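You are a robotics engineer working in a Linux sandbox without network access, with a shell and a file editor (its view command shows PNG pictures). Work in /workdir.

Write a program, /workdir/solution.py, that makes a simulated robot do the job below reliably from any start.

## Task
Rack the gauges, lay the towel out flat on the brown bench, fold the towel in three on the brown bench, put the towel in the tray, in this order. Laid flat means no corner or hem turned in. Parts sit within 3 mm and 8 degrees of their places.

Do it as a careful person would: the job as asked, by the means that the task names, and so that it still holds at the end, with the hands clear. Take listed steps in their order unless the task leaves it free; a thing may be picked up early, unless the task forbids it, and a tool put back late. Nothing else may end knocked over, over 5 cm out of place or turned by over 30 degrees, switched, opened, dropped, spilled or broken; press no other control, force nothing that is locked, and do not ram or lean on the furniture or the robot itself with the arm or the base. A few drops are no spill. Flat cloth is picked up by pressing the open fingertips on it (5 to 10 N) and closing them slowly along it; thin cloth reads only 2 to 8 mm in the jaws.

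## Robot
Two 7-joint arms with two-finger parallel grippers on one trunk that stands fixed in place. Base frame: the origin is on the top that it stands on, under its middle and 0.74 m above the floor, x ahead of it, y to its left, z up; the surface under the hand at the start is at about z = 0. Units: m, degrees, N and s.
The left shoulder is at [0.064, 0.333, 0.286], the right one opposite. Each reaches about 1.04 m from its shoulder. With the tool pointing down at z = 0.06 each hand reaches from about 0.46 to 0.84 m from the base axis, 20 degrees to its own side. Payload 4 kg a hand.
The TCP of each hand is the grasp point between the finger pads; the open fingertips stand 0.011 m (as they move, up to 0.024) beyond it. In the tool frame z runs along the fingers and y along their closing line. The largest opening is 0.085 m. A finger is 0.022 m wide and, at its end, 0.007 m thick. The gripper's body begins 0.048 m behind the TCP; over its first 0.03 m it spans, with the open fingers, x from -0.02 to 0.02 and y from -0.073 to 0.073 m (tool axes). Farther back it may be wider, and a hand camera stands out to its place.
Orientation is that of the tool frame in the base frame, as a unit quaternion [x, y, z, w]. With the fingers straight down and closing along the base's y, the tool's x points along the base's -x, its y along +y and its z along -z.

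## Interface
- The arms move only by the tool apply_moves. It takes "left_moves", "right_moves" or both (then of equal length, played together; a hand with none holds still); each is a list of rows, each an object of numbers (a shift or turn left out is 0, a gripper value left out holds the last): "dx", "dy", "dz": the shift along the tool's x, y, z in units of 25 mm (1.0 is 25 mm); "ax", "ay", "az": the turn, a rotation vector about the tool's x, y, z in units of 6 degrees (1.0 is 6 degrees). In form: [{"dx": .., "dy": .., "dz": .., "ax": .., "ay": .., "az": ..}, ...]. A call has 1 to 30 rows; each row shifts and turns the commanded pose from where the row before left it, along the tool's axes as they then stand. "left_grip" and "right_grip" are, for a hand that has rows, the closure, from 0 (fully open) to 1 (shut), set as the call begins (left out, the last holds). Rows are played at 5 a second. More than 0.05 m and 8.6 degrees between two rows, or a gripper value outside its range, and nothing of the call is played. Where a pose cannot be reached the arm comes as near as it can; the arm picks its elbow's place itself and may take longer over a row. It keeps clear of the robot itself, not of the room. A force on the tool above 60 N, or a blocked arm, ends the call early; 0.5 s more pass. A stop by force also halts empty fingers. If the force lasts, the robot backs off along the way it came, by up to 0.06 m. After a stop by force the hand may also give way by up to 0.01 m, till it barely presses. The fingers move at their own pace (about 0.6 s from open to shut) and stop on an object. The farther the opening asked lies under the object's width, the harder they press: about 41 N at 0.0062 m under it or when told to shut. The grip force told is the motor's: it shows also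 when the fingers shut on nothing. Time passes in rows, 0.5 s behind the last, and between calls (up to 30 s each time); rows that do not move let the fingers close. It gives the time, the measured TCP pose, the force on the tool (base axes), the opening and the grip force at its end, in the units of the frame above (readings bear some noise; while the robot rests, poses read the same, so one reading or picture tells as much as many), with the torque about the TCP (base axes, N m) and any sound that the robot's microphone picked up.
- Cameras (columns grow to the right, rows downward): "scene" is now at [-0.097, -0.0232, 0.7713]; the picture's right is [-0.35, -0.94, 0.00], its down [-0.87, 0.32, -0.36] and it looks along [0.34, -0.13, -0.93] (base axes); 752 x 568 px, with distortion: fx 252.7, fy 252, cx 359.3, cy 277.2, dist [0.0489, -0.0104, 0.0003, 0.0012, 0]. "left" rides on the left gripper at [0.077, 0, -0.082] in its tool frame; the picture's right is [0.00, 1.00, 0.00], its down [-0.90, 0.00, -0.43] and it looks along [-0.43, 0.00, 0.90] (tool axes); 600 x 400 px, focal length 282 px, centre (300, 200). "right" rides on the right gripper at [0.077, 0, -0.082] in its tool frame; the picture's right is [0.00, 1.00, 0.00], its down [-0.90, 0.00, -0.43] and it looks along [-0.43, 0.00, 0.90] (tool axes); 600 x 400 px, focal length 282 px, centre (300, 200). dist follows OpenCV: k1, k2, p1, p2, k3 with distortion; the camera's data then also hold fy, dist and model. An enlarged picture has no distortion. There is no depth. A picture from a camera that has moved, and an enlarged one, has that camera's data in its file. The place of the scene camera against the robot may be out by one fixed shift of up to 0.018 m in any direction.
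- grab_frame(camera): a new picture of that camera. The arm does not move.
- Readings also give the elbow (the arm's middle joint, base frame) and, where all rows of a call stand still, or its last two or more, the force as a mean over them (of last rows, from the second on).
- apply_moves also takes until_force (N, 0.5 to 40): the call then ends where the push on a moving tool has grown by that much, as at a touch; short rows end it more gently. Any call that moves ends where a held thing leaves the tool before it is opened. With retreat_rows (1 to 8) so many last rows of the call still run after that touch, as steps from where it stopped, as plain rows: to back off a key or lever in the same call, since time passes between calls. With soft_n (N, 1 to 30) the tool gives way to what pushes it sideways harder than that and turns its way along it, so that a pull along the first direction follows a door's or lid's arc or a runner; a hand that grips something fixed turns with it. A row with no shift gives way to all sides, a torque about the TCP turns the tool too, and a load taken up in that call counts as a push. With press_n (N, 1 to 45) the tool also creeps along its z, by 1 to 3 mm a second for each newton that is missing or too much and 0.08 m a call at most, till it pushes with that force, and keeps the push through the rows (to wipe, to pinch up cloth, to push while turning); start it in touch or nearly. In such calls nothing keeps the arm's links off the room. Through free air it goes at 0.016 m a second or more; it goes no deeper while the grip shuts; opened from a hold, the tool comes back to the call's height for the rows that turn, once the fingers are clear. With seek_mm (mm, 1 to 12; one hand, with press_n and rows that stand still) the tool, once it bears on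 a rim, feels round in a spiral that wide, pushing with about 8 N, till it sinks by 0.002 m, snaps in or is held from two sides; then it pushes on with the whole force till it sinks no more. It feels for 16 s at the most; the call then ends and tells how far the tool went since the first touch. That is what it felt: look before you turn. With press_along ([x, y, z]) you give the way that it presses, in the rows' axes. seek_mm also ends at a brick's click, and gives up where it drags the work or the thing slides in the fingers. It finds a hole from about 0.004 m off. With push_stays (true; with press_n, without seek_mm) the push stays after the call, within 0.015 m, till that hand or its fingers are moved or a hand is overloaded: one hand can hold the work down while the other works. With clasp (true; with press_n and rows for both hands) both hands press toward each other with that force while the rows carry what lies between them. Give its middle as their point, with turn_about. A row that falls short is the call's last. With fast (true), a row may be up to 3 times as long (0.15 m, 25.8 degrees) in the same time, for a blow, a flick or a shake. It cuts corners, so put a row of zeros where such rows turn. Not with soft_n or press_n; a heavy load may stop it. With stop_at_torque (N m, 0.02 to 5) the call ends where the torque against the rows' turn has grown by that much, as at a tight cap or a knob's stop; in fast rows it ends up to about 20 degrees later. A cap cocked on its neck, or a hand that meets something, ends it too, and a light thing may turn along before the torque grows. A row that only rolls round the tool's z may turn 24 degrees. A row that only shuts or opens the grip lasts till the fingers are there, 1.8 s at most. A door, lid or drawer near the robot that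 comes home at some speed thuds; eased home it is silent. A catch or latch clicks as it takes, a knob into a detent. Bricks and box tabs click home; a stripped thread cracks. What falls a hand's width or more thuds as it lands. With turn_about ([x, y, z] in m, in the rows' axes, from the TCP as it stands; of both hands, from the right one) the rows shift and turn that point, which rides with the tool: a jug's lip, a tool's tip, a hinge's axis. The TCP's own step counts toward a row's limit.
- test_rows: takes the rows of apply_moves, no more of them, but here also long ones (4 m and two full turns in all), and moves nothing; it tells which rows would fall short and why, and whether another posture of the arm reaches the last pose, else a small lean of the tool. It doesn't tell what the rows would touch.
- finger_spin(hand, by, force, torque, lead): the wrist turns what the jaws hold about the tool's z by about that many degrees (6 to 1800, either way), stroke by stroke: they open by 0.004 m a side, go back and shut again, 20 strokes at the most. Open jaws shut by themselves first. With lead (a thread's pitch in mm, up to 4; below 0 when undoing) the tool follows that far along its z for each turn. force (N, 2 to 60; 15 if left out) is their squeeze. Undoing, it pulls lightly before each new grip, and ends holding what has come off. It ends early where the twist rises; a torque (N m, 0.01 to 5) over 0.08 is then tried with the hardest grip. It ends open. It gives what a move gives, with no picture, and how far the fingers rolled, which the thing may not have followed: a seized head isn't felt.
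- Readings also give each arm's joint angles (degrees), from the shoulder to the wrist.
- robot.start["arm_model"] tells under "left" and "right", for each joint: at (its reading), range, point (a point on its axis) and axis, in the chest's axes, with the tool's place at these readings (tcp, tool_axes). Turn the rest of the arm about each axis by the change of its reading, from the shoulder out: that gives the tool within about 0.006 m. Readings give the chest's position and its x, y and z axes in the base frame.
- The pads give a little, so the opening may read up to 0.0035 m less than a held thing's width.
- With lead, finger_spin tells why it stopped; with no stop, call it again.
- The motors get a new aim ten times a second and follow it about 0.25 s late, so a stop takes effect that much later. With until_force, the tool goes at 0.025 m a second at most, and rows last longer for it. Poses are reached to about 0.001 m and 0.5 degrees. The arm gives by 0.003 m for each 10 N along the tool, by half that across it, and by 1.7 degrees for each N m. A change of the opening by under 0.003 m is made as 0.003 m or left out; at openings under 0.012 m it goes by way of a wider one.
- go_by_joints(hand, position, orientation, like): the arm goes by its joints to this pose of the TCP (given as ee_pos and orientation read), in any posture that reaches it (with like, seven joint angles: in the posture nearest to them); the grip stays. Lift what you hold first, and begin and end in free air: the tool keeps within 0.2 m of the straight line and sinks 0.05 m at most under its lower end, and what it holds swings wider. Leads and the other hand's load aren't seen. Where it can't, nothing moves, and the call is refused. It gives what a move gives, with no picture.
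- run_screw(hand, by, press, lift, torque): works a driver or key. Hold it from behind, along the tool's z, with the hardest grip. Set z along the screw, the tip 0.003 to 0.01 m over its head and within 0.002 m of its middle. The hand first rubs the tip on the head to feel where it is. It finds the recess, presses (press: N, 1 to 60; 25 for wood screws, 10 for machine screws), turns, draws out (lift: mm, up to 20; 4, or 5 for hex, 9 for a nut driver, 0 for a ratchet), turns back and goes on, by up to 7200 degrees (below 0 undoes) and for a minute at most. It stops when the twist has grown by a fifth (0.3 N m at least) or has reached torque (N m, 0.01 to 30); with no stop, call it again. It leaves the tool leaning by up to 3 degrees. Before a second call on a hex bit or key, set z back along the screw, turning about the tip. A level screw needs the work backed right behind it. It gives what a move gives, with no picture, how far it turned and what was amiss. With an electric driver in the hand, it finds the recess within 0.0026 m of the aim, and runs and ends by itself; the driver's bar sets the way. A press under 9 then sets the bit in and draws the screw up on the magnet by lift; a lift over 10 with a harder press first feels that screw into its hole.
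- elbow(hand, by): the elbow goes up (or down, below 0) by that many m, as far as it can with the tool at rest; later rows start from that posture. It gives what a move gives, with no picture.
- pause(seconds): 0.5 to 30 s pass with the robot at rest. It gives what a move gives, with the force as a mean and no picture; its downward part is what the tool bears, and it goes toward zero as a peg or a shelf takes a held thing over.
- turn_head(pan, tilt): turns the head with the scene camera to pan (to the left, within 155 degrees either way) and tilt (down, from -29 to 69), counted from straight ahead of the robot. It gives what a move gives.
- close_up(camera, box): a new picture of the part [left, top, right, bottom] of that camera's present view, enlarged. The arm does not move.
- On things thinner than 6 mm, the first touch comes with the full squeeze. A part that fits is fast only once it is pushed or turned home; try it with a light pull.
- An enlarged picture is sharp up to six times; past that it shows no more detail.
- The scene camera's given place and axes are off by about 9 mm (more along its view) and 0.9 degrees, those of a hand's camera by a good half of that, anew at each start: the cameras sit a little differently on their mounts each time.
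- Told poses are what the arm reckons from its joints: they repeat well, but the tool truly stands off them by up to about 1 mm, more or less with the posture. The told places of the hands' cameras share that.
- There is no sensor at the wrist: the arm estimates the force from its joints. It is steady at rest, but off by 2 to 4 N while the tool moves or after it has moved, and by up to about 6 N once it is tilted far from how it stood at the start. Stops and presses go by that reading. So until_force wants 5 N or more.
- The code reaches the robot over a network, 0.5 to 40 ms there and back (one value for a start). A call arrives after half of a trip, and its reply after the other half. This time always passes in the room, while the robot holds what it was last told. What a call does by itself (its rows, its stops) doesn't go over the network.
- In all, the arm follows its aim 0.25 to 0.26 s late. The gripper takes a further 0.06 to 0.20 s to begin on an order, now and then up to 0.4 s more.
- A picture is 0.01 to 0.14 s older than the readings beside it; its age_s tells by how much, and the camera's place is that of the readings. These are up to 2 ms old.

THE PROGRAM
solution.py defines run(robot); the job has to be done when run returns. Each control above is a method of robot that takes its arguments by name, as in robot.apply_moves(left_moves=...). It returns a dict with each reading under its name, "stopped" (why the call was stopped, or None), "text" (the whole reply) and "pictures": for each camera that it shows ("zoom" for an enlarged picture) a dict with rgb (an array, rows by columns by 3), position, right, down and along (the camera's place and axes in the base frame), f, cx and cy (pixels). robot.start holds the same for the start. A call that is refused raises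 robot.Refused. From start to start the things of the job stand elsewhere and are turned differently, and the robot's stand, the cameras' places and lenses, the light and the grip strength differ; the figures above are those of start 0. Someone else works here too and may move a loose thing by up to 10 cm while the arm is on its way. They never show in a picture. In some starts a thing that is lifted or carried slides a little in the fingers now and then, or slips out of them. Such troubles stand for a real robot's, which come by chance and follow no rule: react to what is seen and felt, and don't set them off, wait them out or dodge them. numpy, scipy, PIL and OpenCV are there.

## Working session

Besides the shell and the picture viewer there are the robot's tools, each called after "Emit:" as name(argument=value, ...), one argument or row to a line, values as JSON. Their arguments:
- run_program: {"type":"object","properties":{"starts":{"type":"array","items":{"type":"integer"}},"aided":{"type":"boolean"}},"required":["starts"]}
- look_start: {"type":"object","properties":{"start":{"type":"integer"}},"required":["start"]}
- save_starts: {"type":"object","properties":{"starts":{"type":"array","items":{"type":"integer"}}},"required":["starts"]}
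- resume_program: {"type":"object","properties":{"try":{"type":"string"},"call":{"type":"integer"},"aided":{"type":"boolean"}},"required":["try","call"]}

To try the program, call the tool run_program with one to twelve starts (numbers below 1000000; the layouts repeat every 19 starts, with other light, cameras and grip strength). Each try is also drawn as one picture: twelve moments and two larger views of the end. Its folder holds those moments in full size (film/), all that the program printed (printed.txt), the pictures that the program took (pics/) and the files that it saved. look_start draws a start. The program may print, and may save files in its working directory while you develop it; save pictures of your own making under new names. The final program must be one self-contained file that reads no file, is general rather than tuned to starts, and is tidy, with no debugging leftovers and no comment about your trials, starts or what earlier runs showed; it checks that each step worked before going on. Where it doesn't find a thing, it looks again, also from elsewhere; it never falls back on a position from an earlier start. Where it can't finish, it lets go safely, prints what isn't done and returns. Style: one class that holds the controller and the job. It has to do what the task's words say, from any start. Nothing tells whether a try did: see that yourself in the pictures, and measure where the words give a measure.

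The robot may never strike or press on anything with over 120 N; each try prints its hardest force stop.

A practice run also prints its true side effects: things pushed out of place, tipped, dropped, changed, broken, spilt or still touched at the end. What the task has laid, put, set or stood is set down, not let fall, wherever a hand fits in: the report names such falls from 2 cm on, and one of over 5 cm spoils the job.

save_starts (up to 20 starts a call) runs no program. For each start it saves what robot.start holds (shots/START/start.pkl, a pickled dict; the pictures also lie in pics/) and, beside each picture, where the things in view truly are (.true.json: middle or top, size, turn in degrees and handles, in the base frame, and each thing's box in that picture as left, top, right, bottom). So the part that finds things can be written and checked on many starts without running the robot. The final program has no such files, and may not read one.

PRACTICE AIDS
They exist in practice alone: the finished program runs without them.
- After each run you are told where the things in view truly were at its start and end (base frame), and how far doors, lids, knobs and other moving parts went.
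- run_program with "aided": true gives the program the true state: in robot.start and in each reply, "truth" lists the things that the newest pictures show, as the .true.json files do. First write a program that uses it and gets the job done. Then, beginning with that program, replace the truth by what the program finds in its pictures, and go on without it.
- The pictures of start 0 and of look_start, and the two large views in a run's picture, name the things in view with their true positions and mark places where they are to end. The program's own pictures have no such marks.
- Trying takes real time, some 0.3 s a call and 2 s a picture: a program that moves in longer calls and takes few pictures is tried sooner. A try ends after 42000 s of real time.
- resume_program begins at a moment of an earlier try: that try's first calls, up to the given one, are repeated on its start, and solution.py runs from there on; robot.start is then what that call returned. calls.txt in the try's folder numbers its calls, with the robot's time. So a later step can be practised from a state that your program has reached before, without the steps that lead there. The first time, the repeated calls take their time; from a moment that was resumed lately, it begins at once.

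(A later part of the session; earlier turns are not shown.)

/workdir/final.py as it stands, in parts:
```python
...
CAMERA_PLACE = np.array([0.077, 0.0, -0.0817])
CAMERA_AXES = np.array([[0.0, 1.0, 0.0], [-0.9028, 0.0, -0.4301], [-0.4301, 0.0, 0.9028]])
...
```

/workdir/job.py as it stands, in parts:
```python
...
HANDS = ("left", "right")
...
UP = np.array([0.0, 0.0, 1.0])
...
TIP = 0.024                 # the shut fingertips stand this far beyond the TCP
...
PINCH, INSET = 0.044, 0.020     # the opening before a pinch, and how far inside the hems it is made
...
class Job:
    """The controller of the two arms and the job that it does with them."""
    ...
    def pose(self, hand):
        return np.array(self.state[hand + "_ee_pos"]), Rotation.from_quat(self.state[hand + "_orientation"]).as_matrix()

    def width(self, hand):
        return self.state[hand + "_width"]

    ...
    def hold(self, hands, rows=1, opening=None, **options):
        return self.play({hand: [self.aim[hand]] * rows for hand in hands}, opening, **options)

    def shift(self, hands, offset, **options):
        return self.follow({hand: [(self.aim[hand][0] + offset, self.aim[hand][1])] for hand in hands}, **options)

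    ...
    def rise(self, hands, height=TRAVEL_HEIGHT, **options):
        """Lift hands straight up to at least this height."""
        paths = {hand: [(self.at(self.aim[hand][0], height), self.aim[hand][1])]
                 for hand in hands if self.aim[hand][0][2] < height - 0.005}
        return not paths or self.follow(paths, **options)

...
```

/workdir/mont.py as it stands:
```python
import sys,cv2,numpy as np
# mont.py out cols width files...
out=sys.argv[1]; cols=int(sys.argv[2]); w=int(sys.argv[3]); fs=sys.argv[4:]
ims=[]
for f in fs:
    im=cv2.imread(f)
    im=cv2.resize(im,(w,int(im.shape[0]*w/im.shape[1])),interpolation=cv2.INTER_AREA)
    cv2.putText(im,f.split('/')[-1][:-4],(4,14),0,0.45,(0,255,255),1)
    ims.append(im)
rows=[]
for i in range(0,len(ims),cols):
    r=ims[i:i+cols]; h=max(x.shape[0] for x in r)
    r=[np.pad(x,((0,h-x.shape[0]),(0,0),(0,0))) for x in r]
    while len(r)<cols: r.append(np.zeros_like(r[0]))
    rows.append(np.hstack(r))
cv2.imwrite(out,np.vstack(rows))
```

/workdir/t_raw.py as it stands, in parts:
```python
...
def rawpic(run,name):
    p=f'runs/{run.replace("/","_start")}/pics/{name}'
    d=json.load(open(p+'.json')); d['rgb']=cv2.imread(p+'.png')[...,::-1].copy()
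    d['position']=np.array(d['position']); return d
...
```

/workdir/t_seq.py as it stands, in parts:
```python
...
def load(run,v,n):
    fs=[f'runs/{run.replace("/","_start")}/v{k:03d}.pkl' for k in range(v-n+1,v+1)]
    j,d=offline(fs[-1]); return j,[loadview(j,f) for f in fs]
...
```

View /workdir/v/sheet_a.png

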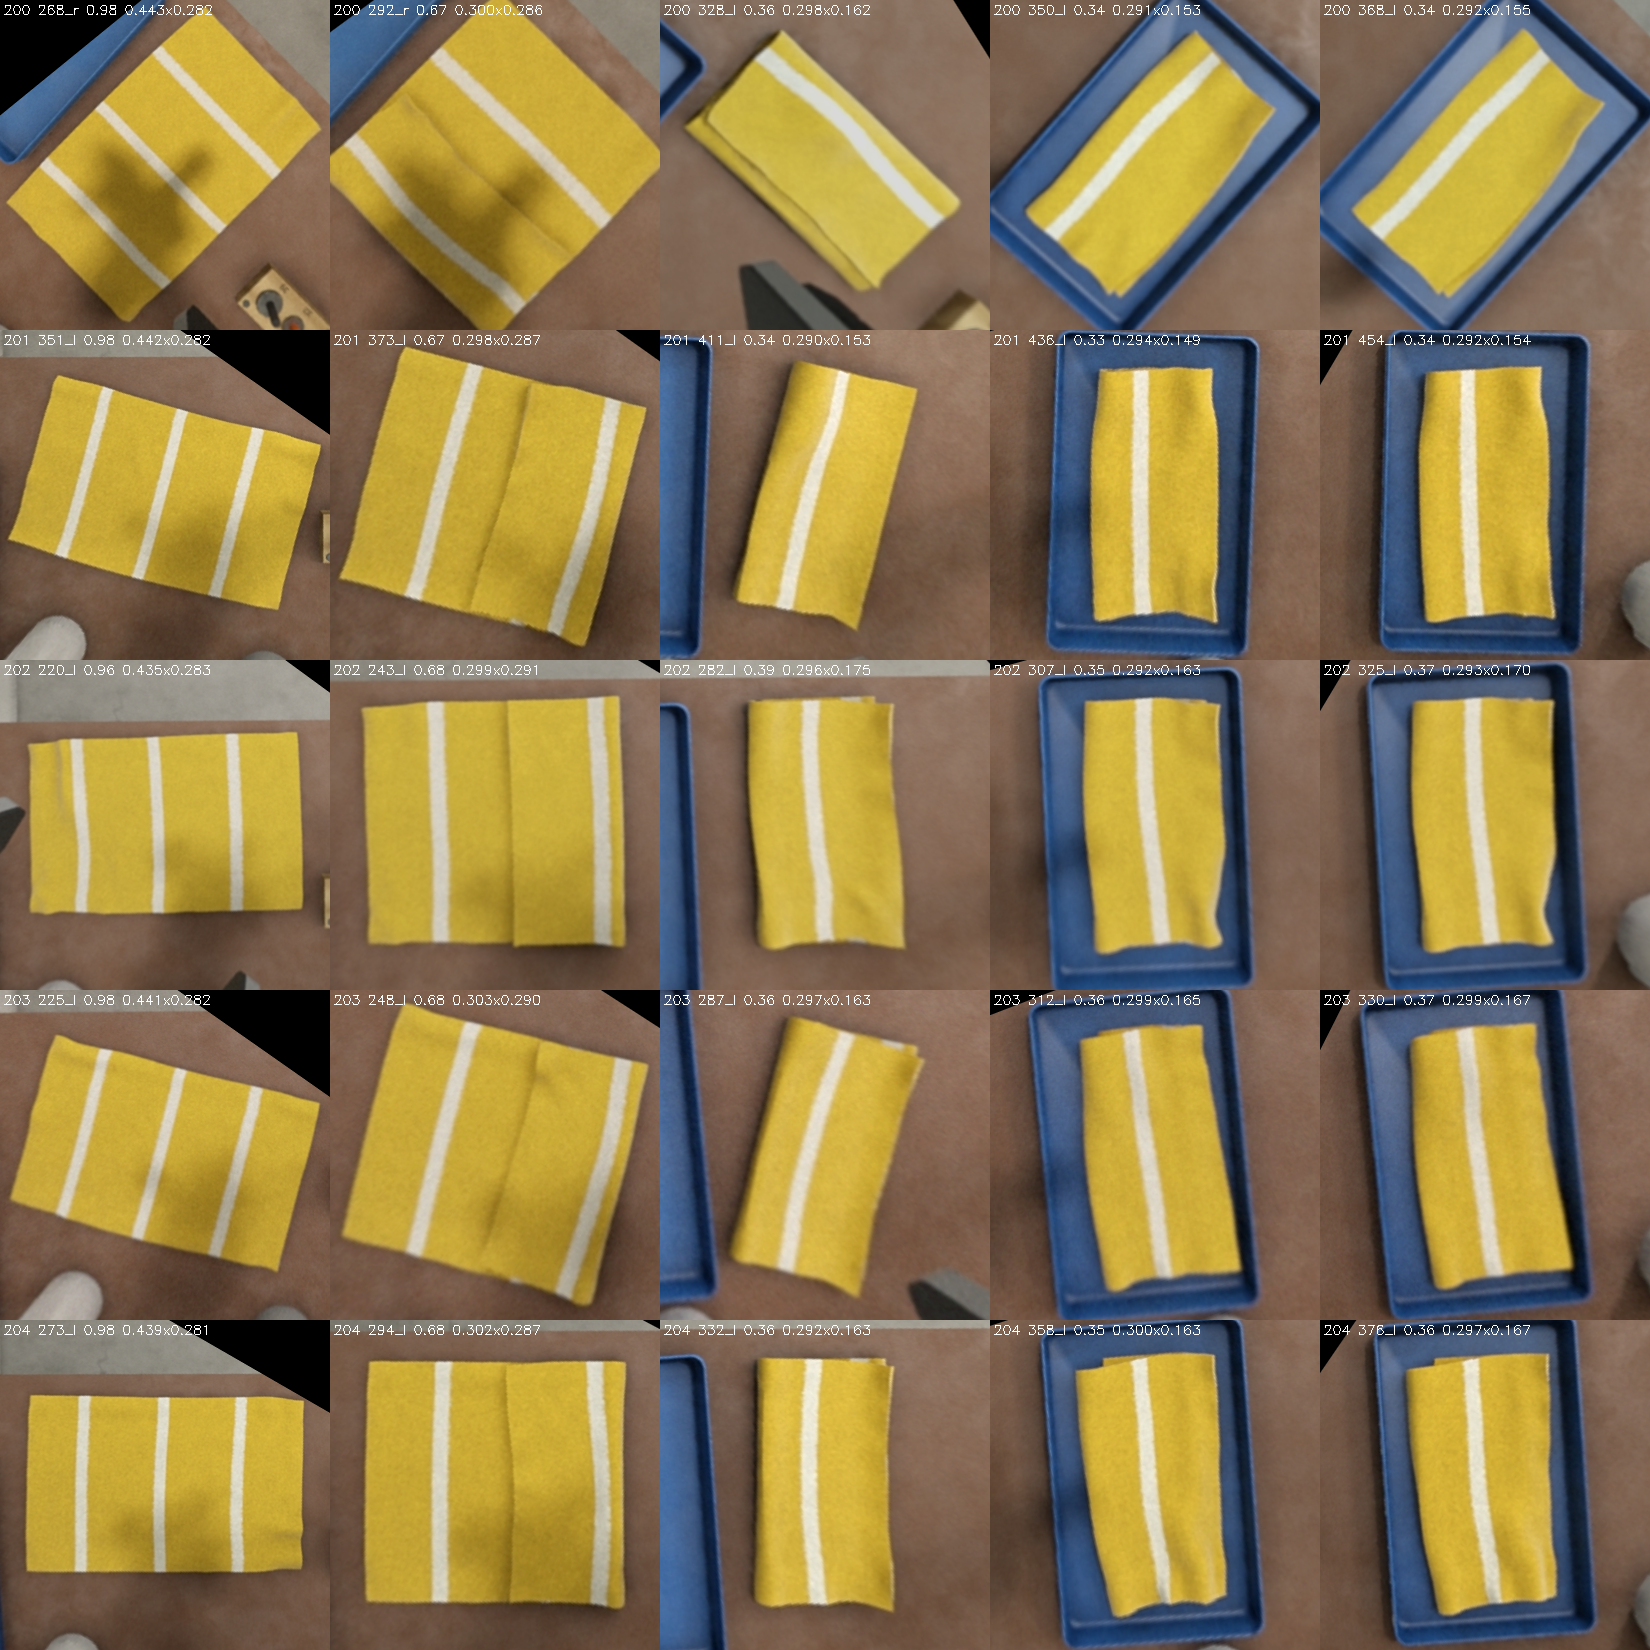

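View /workdir/v/sheet.png

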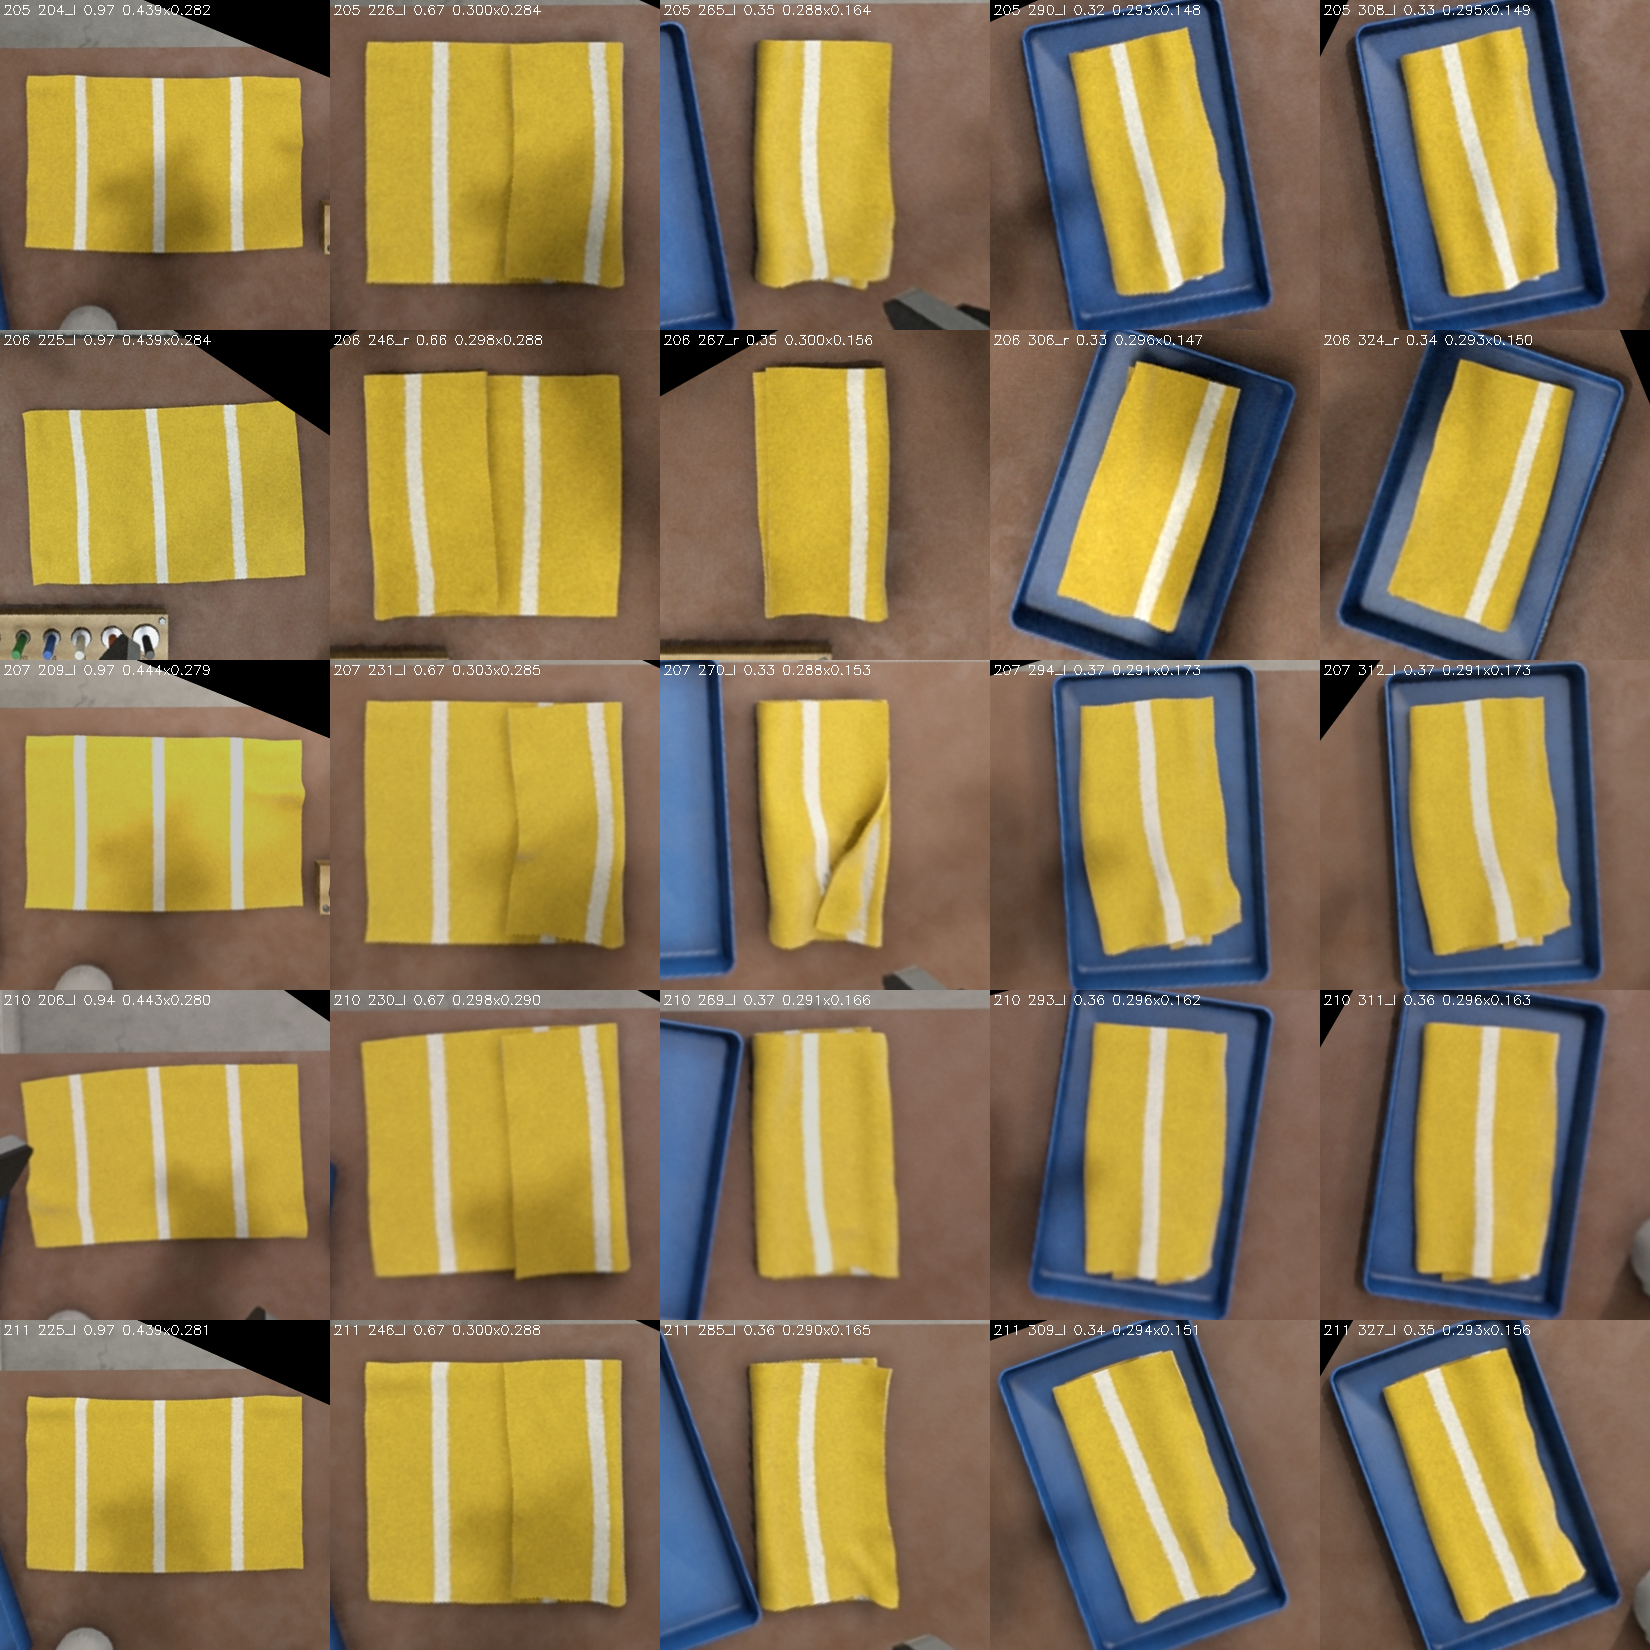

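```bash
cd /workdir && awk '$2>395 && $2<500' runs/015_start207/calls.txt | awk '{printf "%s:%s:%s ", $1,$2,substr($4,1,2)}' | fold -w 250; echo; ls runs/015_start207/pics | grep png | awk -F_ '$1>200' | tr '\n' ' '; ls runs/015_start207/film; ./lg.sh 014/112 "fold\|carried" 2>&1 | tail -12; cat lg.sh
```

```text
179:395.6:ap 180:395.6:gr 181:395.8:gr 182:397.1:ap 183:399.2:ap 184:401.4:ap 185:404.2:ap 186:405.1:ap 187:408.2:ap 188:409.5:ap 189:410.8:ap 190:411.8:ap 191:417.8:go 192:421.0:go 193:422.2:ap 194:422.2:gr 195:426.8:go 196:428.4:ap 197:431.7:go 198
:436.1:go 199:437.1:ap 200:437.1:gr 201:437.3:gr 202:438.8:ap 203:440.9:ap 204:443.1:ap 205:449.2:ap 206:450.2:ap 207:453.4:ap 208:454.7:ap 209:455.8:ap 210:456.8:ap 211:459.0:go 212:462.0:go 213:465.2:go 214:466.4:ap 215:466.4:gr 216:470.5:go 217:47
0.5:gr 218:492.8:go 219:494.1:ap 220:495.3:ap 221:495.3:gr 222:496.3:ap 223:498.3:ap 224:499.2:ap 
209_left.png 216_left.png 217_right.png 231_left.png 237_right.png 238_left.png 254_left.png 256_left.png 261_left.png 270_left.png 276_right.png 277_left.png 293_left.png 294_left.png 296_left.png 302_left.png 312_left.png 00_0s.png
01_28s.png
02_46s.png
03_80s.png
04_103s.png
05_128s.png
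06_188s.png
07_233s.png
08_315s.png
09_391s.png
10_493s.png
11_594s.png
[694s c313 v71] racked? white [ 0.001 -0.003 0. ] 0.53
[694s c313 v71] racked? orange [-0.000 -0.003 0. ] 0.51
[694s c313 v71] racked? red [ 0.001 -0.004 0. ] 0.51
[694s c313 v71] racked? blue [ 0.003 -0.003 0. ] 0.51
[694s c313 v71] gauges done
[700s c315 v71] slide left [[-0.044 0.089]
 [-0.088 0.179]] -0.0 [0.277 0.515 0.042 ]
[706s c319 v72] tray [ 0.002 0.000 -0.002] 0.32 0.69
[710s c322 v72] rim 0.003 [ 0.2 -1.4 1.7]
[713s c323 v72] slid 0.002 [ 1.7 -1.5 -0.3]
[721s c328 v73] tray at (centre=([0.259, 0.595]), angle=(0.074), size=([0.35, 0.22]), score=(0.726))
[725s c330 v73] done
#!/bin/bash
# lg.sh run/start [grep -v pattern]
cat /workdir/runs/${1/\//_start}/log.txt | grep -v "${2:-ready}" | sed -e 's/namespace//g; s/np.float..//g; s/array//g; s/stopped in row . (.* hand): the force on the tool changed.*/TOUCH/; s/axis=(\[0., 0., 1.\]), //; s/\(\.[0-9][0-9][0-9]\)[0-9]*/\1/g; s/  */ /g; s/ w[0-9]* / /; s/; the commanded pose.*//' | cut -c1-${W:-170}
```

```bash
cd /workdir && cat > solution.py <<'EOF'
import sys; sys.path.insert(0,'/workdir')
from job import *
def run(robot):
    class R:
        Refused=robot.Refused
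        start={**__import__('pickle').load(open('/workdir/shots/0/start.pkl','rb')),**{k:v for k,v in robot.start.items() if k!='pictures'}}
        def __getattr__(s,n): return getattr(robot,n)
    j=Job(R())
    def look(tag):
        for h in HANDS:
            P,Q=j.pose(h); print(tag,h,np.round(P+TIP*Q[:,2],3),'z',Q[:,2].round(2),'y',Q[:,1].round(2),j.width(h),j.state[h+'_contact_force'])
            robot.grab_frame(camera=h)
        robot.close_up(camera='scene',box=[260,150,460,300])
    look('carried')
    j.hold(HANDS,2,opening=PINCH+0.008); look('open')
    j.shift(HANDS,0.04*UP,step=0.02); look('up')
    j.rise(HANDS); look('risen')
EOF
```

```text
(no output)
```

Emit:
resume_program(
  try="015_start207",
  call=207,
  aided=true,
)

```text
start 207: the program ran to its end; ended at 458 s after 15 calls; force stops 0; side effects: none; picture: runs/016_start207/film.png
truly, at the start (base frame, m): red plug gauge middle [0.36, -0.235, 0.03], turned -120.0 degrees; green plug gauge middle [0.285, -0.272, 0.03], turned 146.0 degrees; blue plug gauge middle [0.436, -0.223, 0.03], turned 68.0 degrees; white plug gauge middle [0.367, -0.11, 0.03], turned -94.0 degrees; orange plug gauge middle [0.413, -0.289, 0.03], turned 91.0 degrees; black plug gauge middle [0.297, -0.378, 0.03], turned 65.0 degrees; towel middle [0.245, 0.239, 0.018], its own corners [[0.275, 0.134, 0.003], [0.2, 0.225, 0.003], [0.195, 0.241, 0.021], [0.403, 0.344, 0.003]], 33% lying open; brown bench top [0.145, 0.18, 0.0], turned 90.0 degrees; tray top [0.256, 0.587, 0.004], turned 93.0 degrees
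truly, at the end (base frame, m): red plug gauge middle [0.235, -0.303, 0.036], turned -165.0 degrees; green plug gauge middle [0.235, -0.261, 0.036], turned 139.0 degrees; blue plug gauge middle [0.235, -0.216, 0.036], turned 62.0 degrees; white plug gauge middle [0.235, -0.171, 0.036], turned -132.0 degrees; orange plug gauge middle [0.235, -0.125, 0.036], turned 83.0 degrees; black plug gauge middle [0.235, -0.074, 0.036], turned 41.0 degrees; towel middle [0.339, 0.186, 0.011], its own corners [[0.211, 0.224, 0.018], [0.469, 0.248, 0.014], [0.473, 0.124, 0.025], [0.222, 0.204, 0.024]], 33% lying open; brown bench top [0.145, 0.18, 0.0], turned 90.0 degrees
carried left [0.461 0.156 0.022] z [-0.01 -0.   -1.  ] y [-0.01 -1.    0.  ] 0.0061 [0.4, 1.5, 0.9]
carried right [0.223 0.156 0.021] z [-0.   -0.01 -1.  ] y [-0.01 -1.    0.01] 0.0025 [-1.6, 2.0, 0.9]
open left [0.462 0.156 0.022] z [-0.01 -0.   -1.  ] y [-0.01 -1.    0.  ] 0.0524 [0.7, 1.2, 0.2]
open right [0.223 0.157 0.021] z [-0.01 -0.01 -1.  ] y [-0.01 -1.    0.01] 0.0521 [0.2, 0.1, 0.9]
up left [0.461 0.156 0.062] z [-0.01 -0.01 -1.  ] y [-0.01 -1.    0.01] 0.0524 [1.6, -0.4, -0.9]
up right [0.223 0.157 0.061] z [-0.01 -0.01 -1.  ] y [-0.01 -1.    0.01] 0.0521 [-0.9, 0.6, -1.6]
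risen left [0.461 0.156 0.115] z [-0.01 -0.01 -1.  ] y [-0.01 -1.    0.01] 0.0524 [1.2, -0.8, -1.5]
risen right [0.223 0.156 0.116] z [-0.01 -0.01 -1.  ] y [-0.01 -1.    0.01] 0.0521 [-0.3, 0.5, -1.8]
```

```bash
cd /workdir && ls runs/016_start207/pics | grep png | tr '\n' ' ' && python3 mont.py v/sheet.png 3 560 $(ls runs/016_start207/pics/*.png | tail -12)
```

```text
247_left.png 248_right.png 249_zoom.png 251_left.png 252_right.png 253_zoom.png 255_left.png 256_right.png 257_zoom.png 259_left.png 260_right.png 261_zoom.png 
```

View /workdir/v/sheet.png

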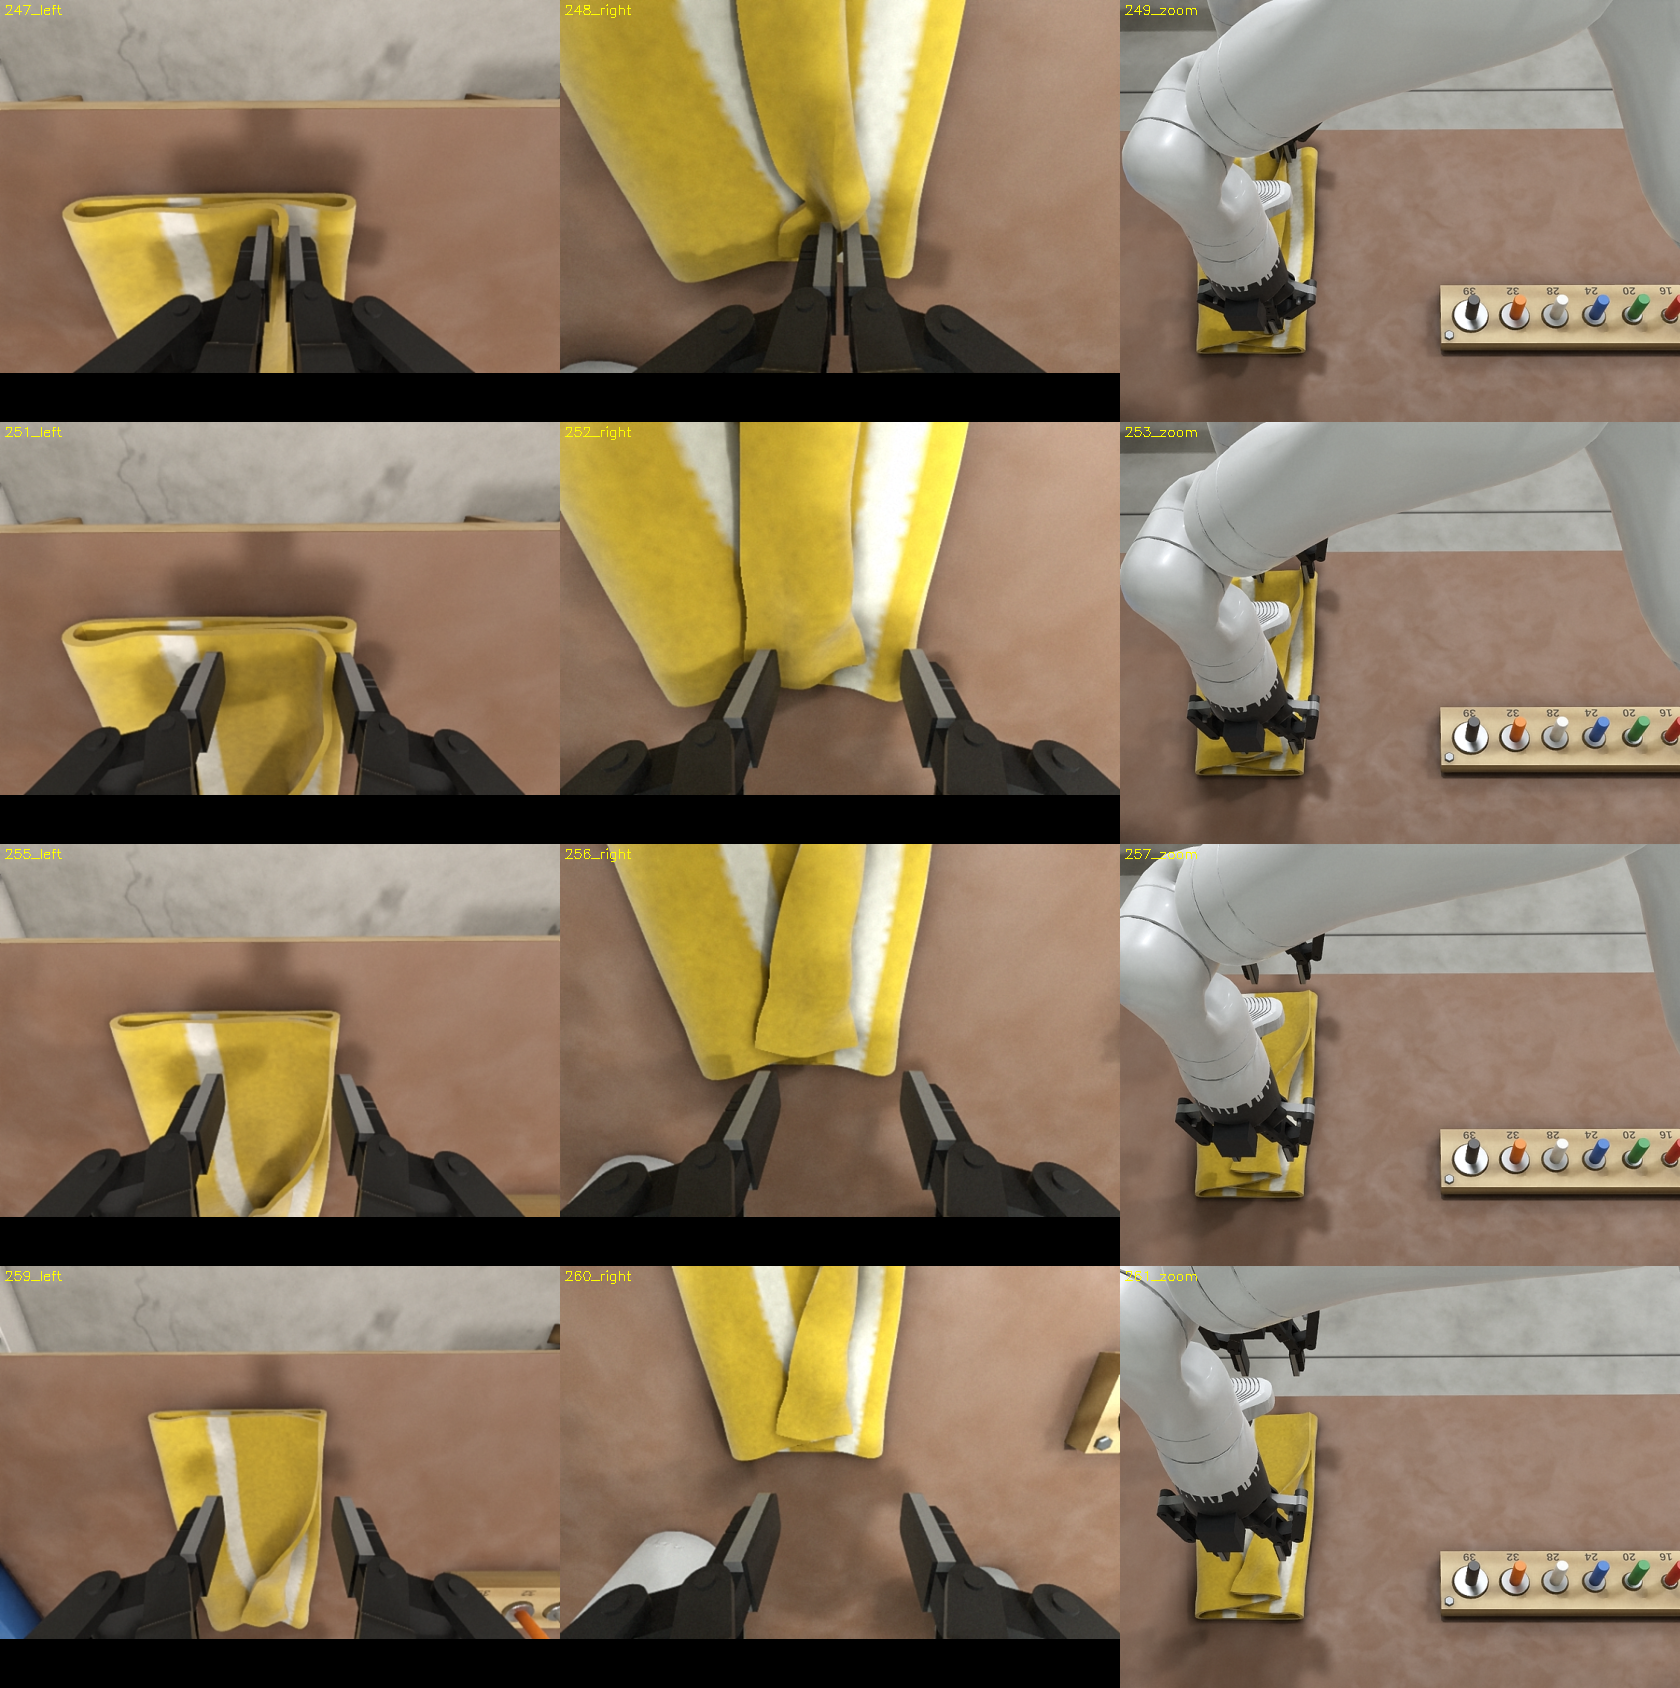

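```bash
cd /workdir && cp final.py solution.py && for r in runs/01[24]_start*; do echo -n "${r#runs/} "; grep -A12 "\] fold \[" $r/log.txt | grep "\] fold \[\|pinched\|carried" | sed -e 's/np.float..//g; s/.*\] fold .*\[(/ F(/; s/.*pinched/ P/; s/.*carried/ C/' | tr -d "\n'" | sed -e 's/, [0-9]*\.[0-9])/)/g; s/0\.00//g; s/left/l/g; s/right/r/g'; echo; done; python3 - <<'EOF'
import sys; sys.path.insert(0,'/workdir')
from t_raw import *
for s in (200,201,202,203,204,205,206,207,210,211):
    run=f'015/{s}'; names=sorted(os.path.basename(f)[:-4] for f in glob.glob(f'runs/015_start{s}/pics/*.png'))
    low=[n for n in names if n[4:] in HANDS and rawpic(run,n)['position'][2]<0.3]
    pairs=[(a,b) for a,b in zip(low,low[1:]) if int(b[:3])-int(a[:3])==1][-3:]
    out=[]
    for p in pairs:
        for n in p:
            d=rawpic(run,n); R=np.array([d['right'],d['down'],d['along']]).T@CAMERA_AXES; P=d['position']-R@CAMERA_PLACE
            out.append(f"{n[:5]}:{np.degrees(np.arctan2(R[1,1],R[0,1]))%180:.0f}/t{np.degrees(np.arcsin(R[2,0])):.0f}")
        out.append('|')
    print(s,*out)
EOF
```

```text
012_start78  F(l, 180), (r, 158)] P [(44), (44)] C [44, 44] F(r, 0), (l, 0)] F(r, 0), (l, 0)] F(r, 0), (l, 0)] F(l, 0), (r, 0)] P [(44), (44)] C [44, 44] F(r, 0), (l, 0)] P [(44), (44)] C [39, 44]
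012_start79  F(l, 180), (r, 180)] P [(47), (4)] C [47, 4] F(r, -22), (l, 0)] P [(68), (43)] C [68, 43]
012_start82 
012_start85 
012_start86  F(r, 180), (l, 180)] P [(55), (55)] C [55, 55] F(r, 0), (l, 0)] P [(41), (41)] C [41, 41]
012_start87  F(l, 180), (r, 0)] P [(4), (56)] C [44, 56] F(r, -22), (l, 0)] P [(6), (6)] C [6, 6]
012_start89  F(l, 180), (r, 180)] P [(39), (48)] C [39, 48] F(r, -22), (l, 0)] P [(45), (73)] C [45, 73]
012_start90  F(l, 180), (r, 0)] P [(41), (41)] C [41, 41] F(r, -22), (l, 0)] P [(36), (41)] C [31, 41]
012_start91  F(r, 180), (l, 180)] P [(38), (61)] C [38, 61] F(l, 0), (r, 0)] P [(58), (38)] C [58, 38]
012_start92  F(r, 180), (l, 180)] P [(43), (61)] C [43, 61] F(r, 180), (l, 0)] P [(41), (41)] C [41, 41]
012_start93  F(r, 180), (l, 180)] P [(47), (47)] C [47, 45] F(l, 0), (r, 0)] P [(47), (45)] C [47, 45]
012_start94  F(l, 0), (r, 0)] P [(44), (48)] C [44, 48] F(r, -22), (l, 0)] P [(68), (44)] C [64, 44]
014_start100  F(l, 180), (r, 0)] P [(43), (43)] C [43, 43] F(r, 145), (l, 0)] P [(6), (48)] C [6, 48]
014_start101  F(r, 180), (l, 180)] P [(48), (41)] C [48, 36] F(l, 0), (r, 0)] P [(41), (6)] C [41, 6]
014_start102  F(r, 180), (l, 180)] P [(7), (59)] C [7, 59] F(r, 0), (l, 0)] P [(44), (44)] C [44, 44]
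014_start104  F(r, 180), (l, 180)] P [(43), (43)] C [43, 4] F(l, 0), (r, 0)] P [(4), (4)] C [4, 43]
014_start105  F(r, 0), (l, 0)] P [(44), (4)] C [4, 4] F(l, 180), (r, 180)] P [(4), (4)] C [4, 4]
014_start110  F(l, 180), (r, 0)] P [(4), (43)] C [4, 43] F(r, -35), (l, 0)] P [(59), (59)] C [59, 59]
014_start111  F(r, 0), (l, 0)] P [(44), (44)] C [44, 44] F(r, 180), (l, 0)] P [(44), (48)] C [44, 48]
014_start112  F(r, 0), (l, 22)] P [(43), (36)] C [43, 36] F(r, -35), (l, 0)] P [(52), (43)] C [52, 43]
014_start95 
014_start96  F(l, 180), (r, 158)] P [(4), (48)] C [4, 48] F(r, -22), (l, 0)] P [(64), (44)] C [64, 4]
014_start98  F(l, 0), (r, 0)] P [(29), (44)] C [29, 44] F(r, -22), (l, 0)] P [(44), (6)] C [44, 4] F(l, 180), (r, 0)] P [(4), (32)] C [4, 32] F(r, -35), (l, 0)] P [(23), (56)] C [23, 6]
014_start99  F(l, 0), (r, 0)] P [(43), (4)] C [43, 4] F(r, -22), (l, 0)] P [(65), (4)] C [65, 4]
200 273_r:135/t0 274_l:135/t-15 | 297_l:135/t-0 298_r:135/t-0 | 333_l:137/t0 334_r:136/t-0 |
201 357_l:75/t-15 358_r:75/t-15 | 379_r:54/t-15 380_l:75/t0 | 417_r:77/t0 418_l:77/t0 |
202 227_l:92/t0 228_r:92/t0 | 250_r:69/t-15 251_l:91/t-0 | 289_r:91/t-0 290_l:91/t-0 |
203 232_l:75/t-15 233_r:76/t-15 | 255_r:53/t-15 256_l:76/t0 | 294_r:53/t0 295_l:75/t-0 |
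204 279_l:90/t-0 280_r:90/t0 | 300_r:68/t-15 301_l:90/t-0 | 338_r:89/t-0 339_l:90/t-0 |
205 211_l:90/t0 212_r:90/t-0 | 232_r:55/t-30 233_l:90/t-0 | 271_r:69/t0 272_l:91/t0 |
206 231_r:92/t-0 232_l:92/t-0 | 252_r:90/t-0 253_l:90/t-0 | 289_r:89/t0 290_l:89/t-0 |
207 216_l:90/t0 217_r:90/t-0 | 237_r:55/t-15 238_l:90/t-0 | 276_r:69/t0 277_l:91/t0 |
210 213_l:93/t-0 214_r:93/t-0 | 236_r:70/t-15 237_l:92/t-0 | 275_r:70/t0 276_l:91/t-0 |
211 231_l:90/t-0 232_r:90/t-0 | 253_r:55/t-15 254_l:90/t-0 | 291_r:71/t-0 292_l:93/t-0 |
```

```bash
cd /workdir && cat t_fold.py; python3 mont.py v/sheet.png 3 600 runs/015_start207/pics/{231_left,237_right,238_left}.png
```

```text
# list fold grips and the picture that follows
import glob,re,sys
out=[]
for r in sorted(glob.glob('runs/%s_start*'%sys.argv[1]),key=lambda r:int(r.split('start')[1])):
    L=open(r+'/log.txt').read().split('\n')
    for i,l in enumerate(L):
        if '] fold [' in l:
            nx=[m for m in L[i:i+14] if '] towel ' in m]; pin=[m for m in L[i:i+8] if 'pinched' in m]
            if nx:
                v=re.search(r' v(\d+)\]',nx[0])[1]; print(r[5:],'v'+v,l.split('] fold')[1],pin and pin[0].split('pinched')[1]); out.append(r[5:].replace('_start','/')+':'+v)
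open('v/folds.txt','w').write(' '.join(out))
```

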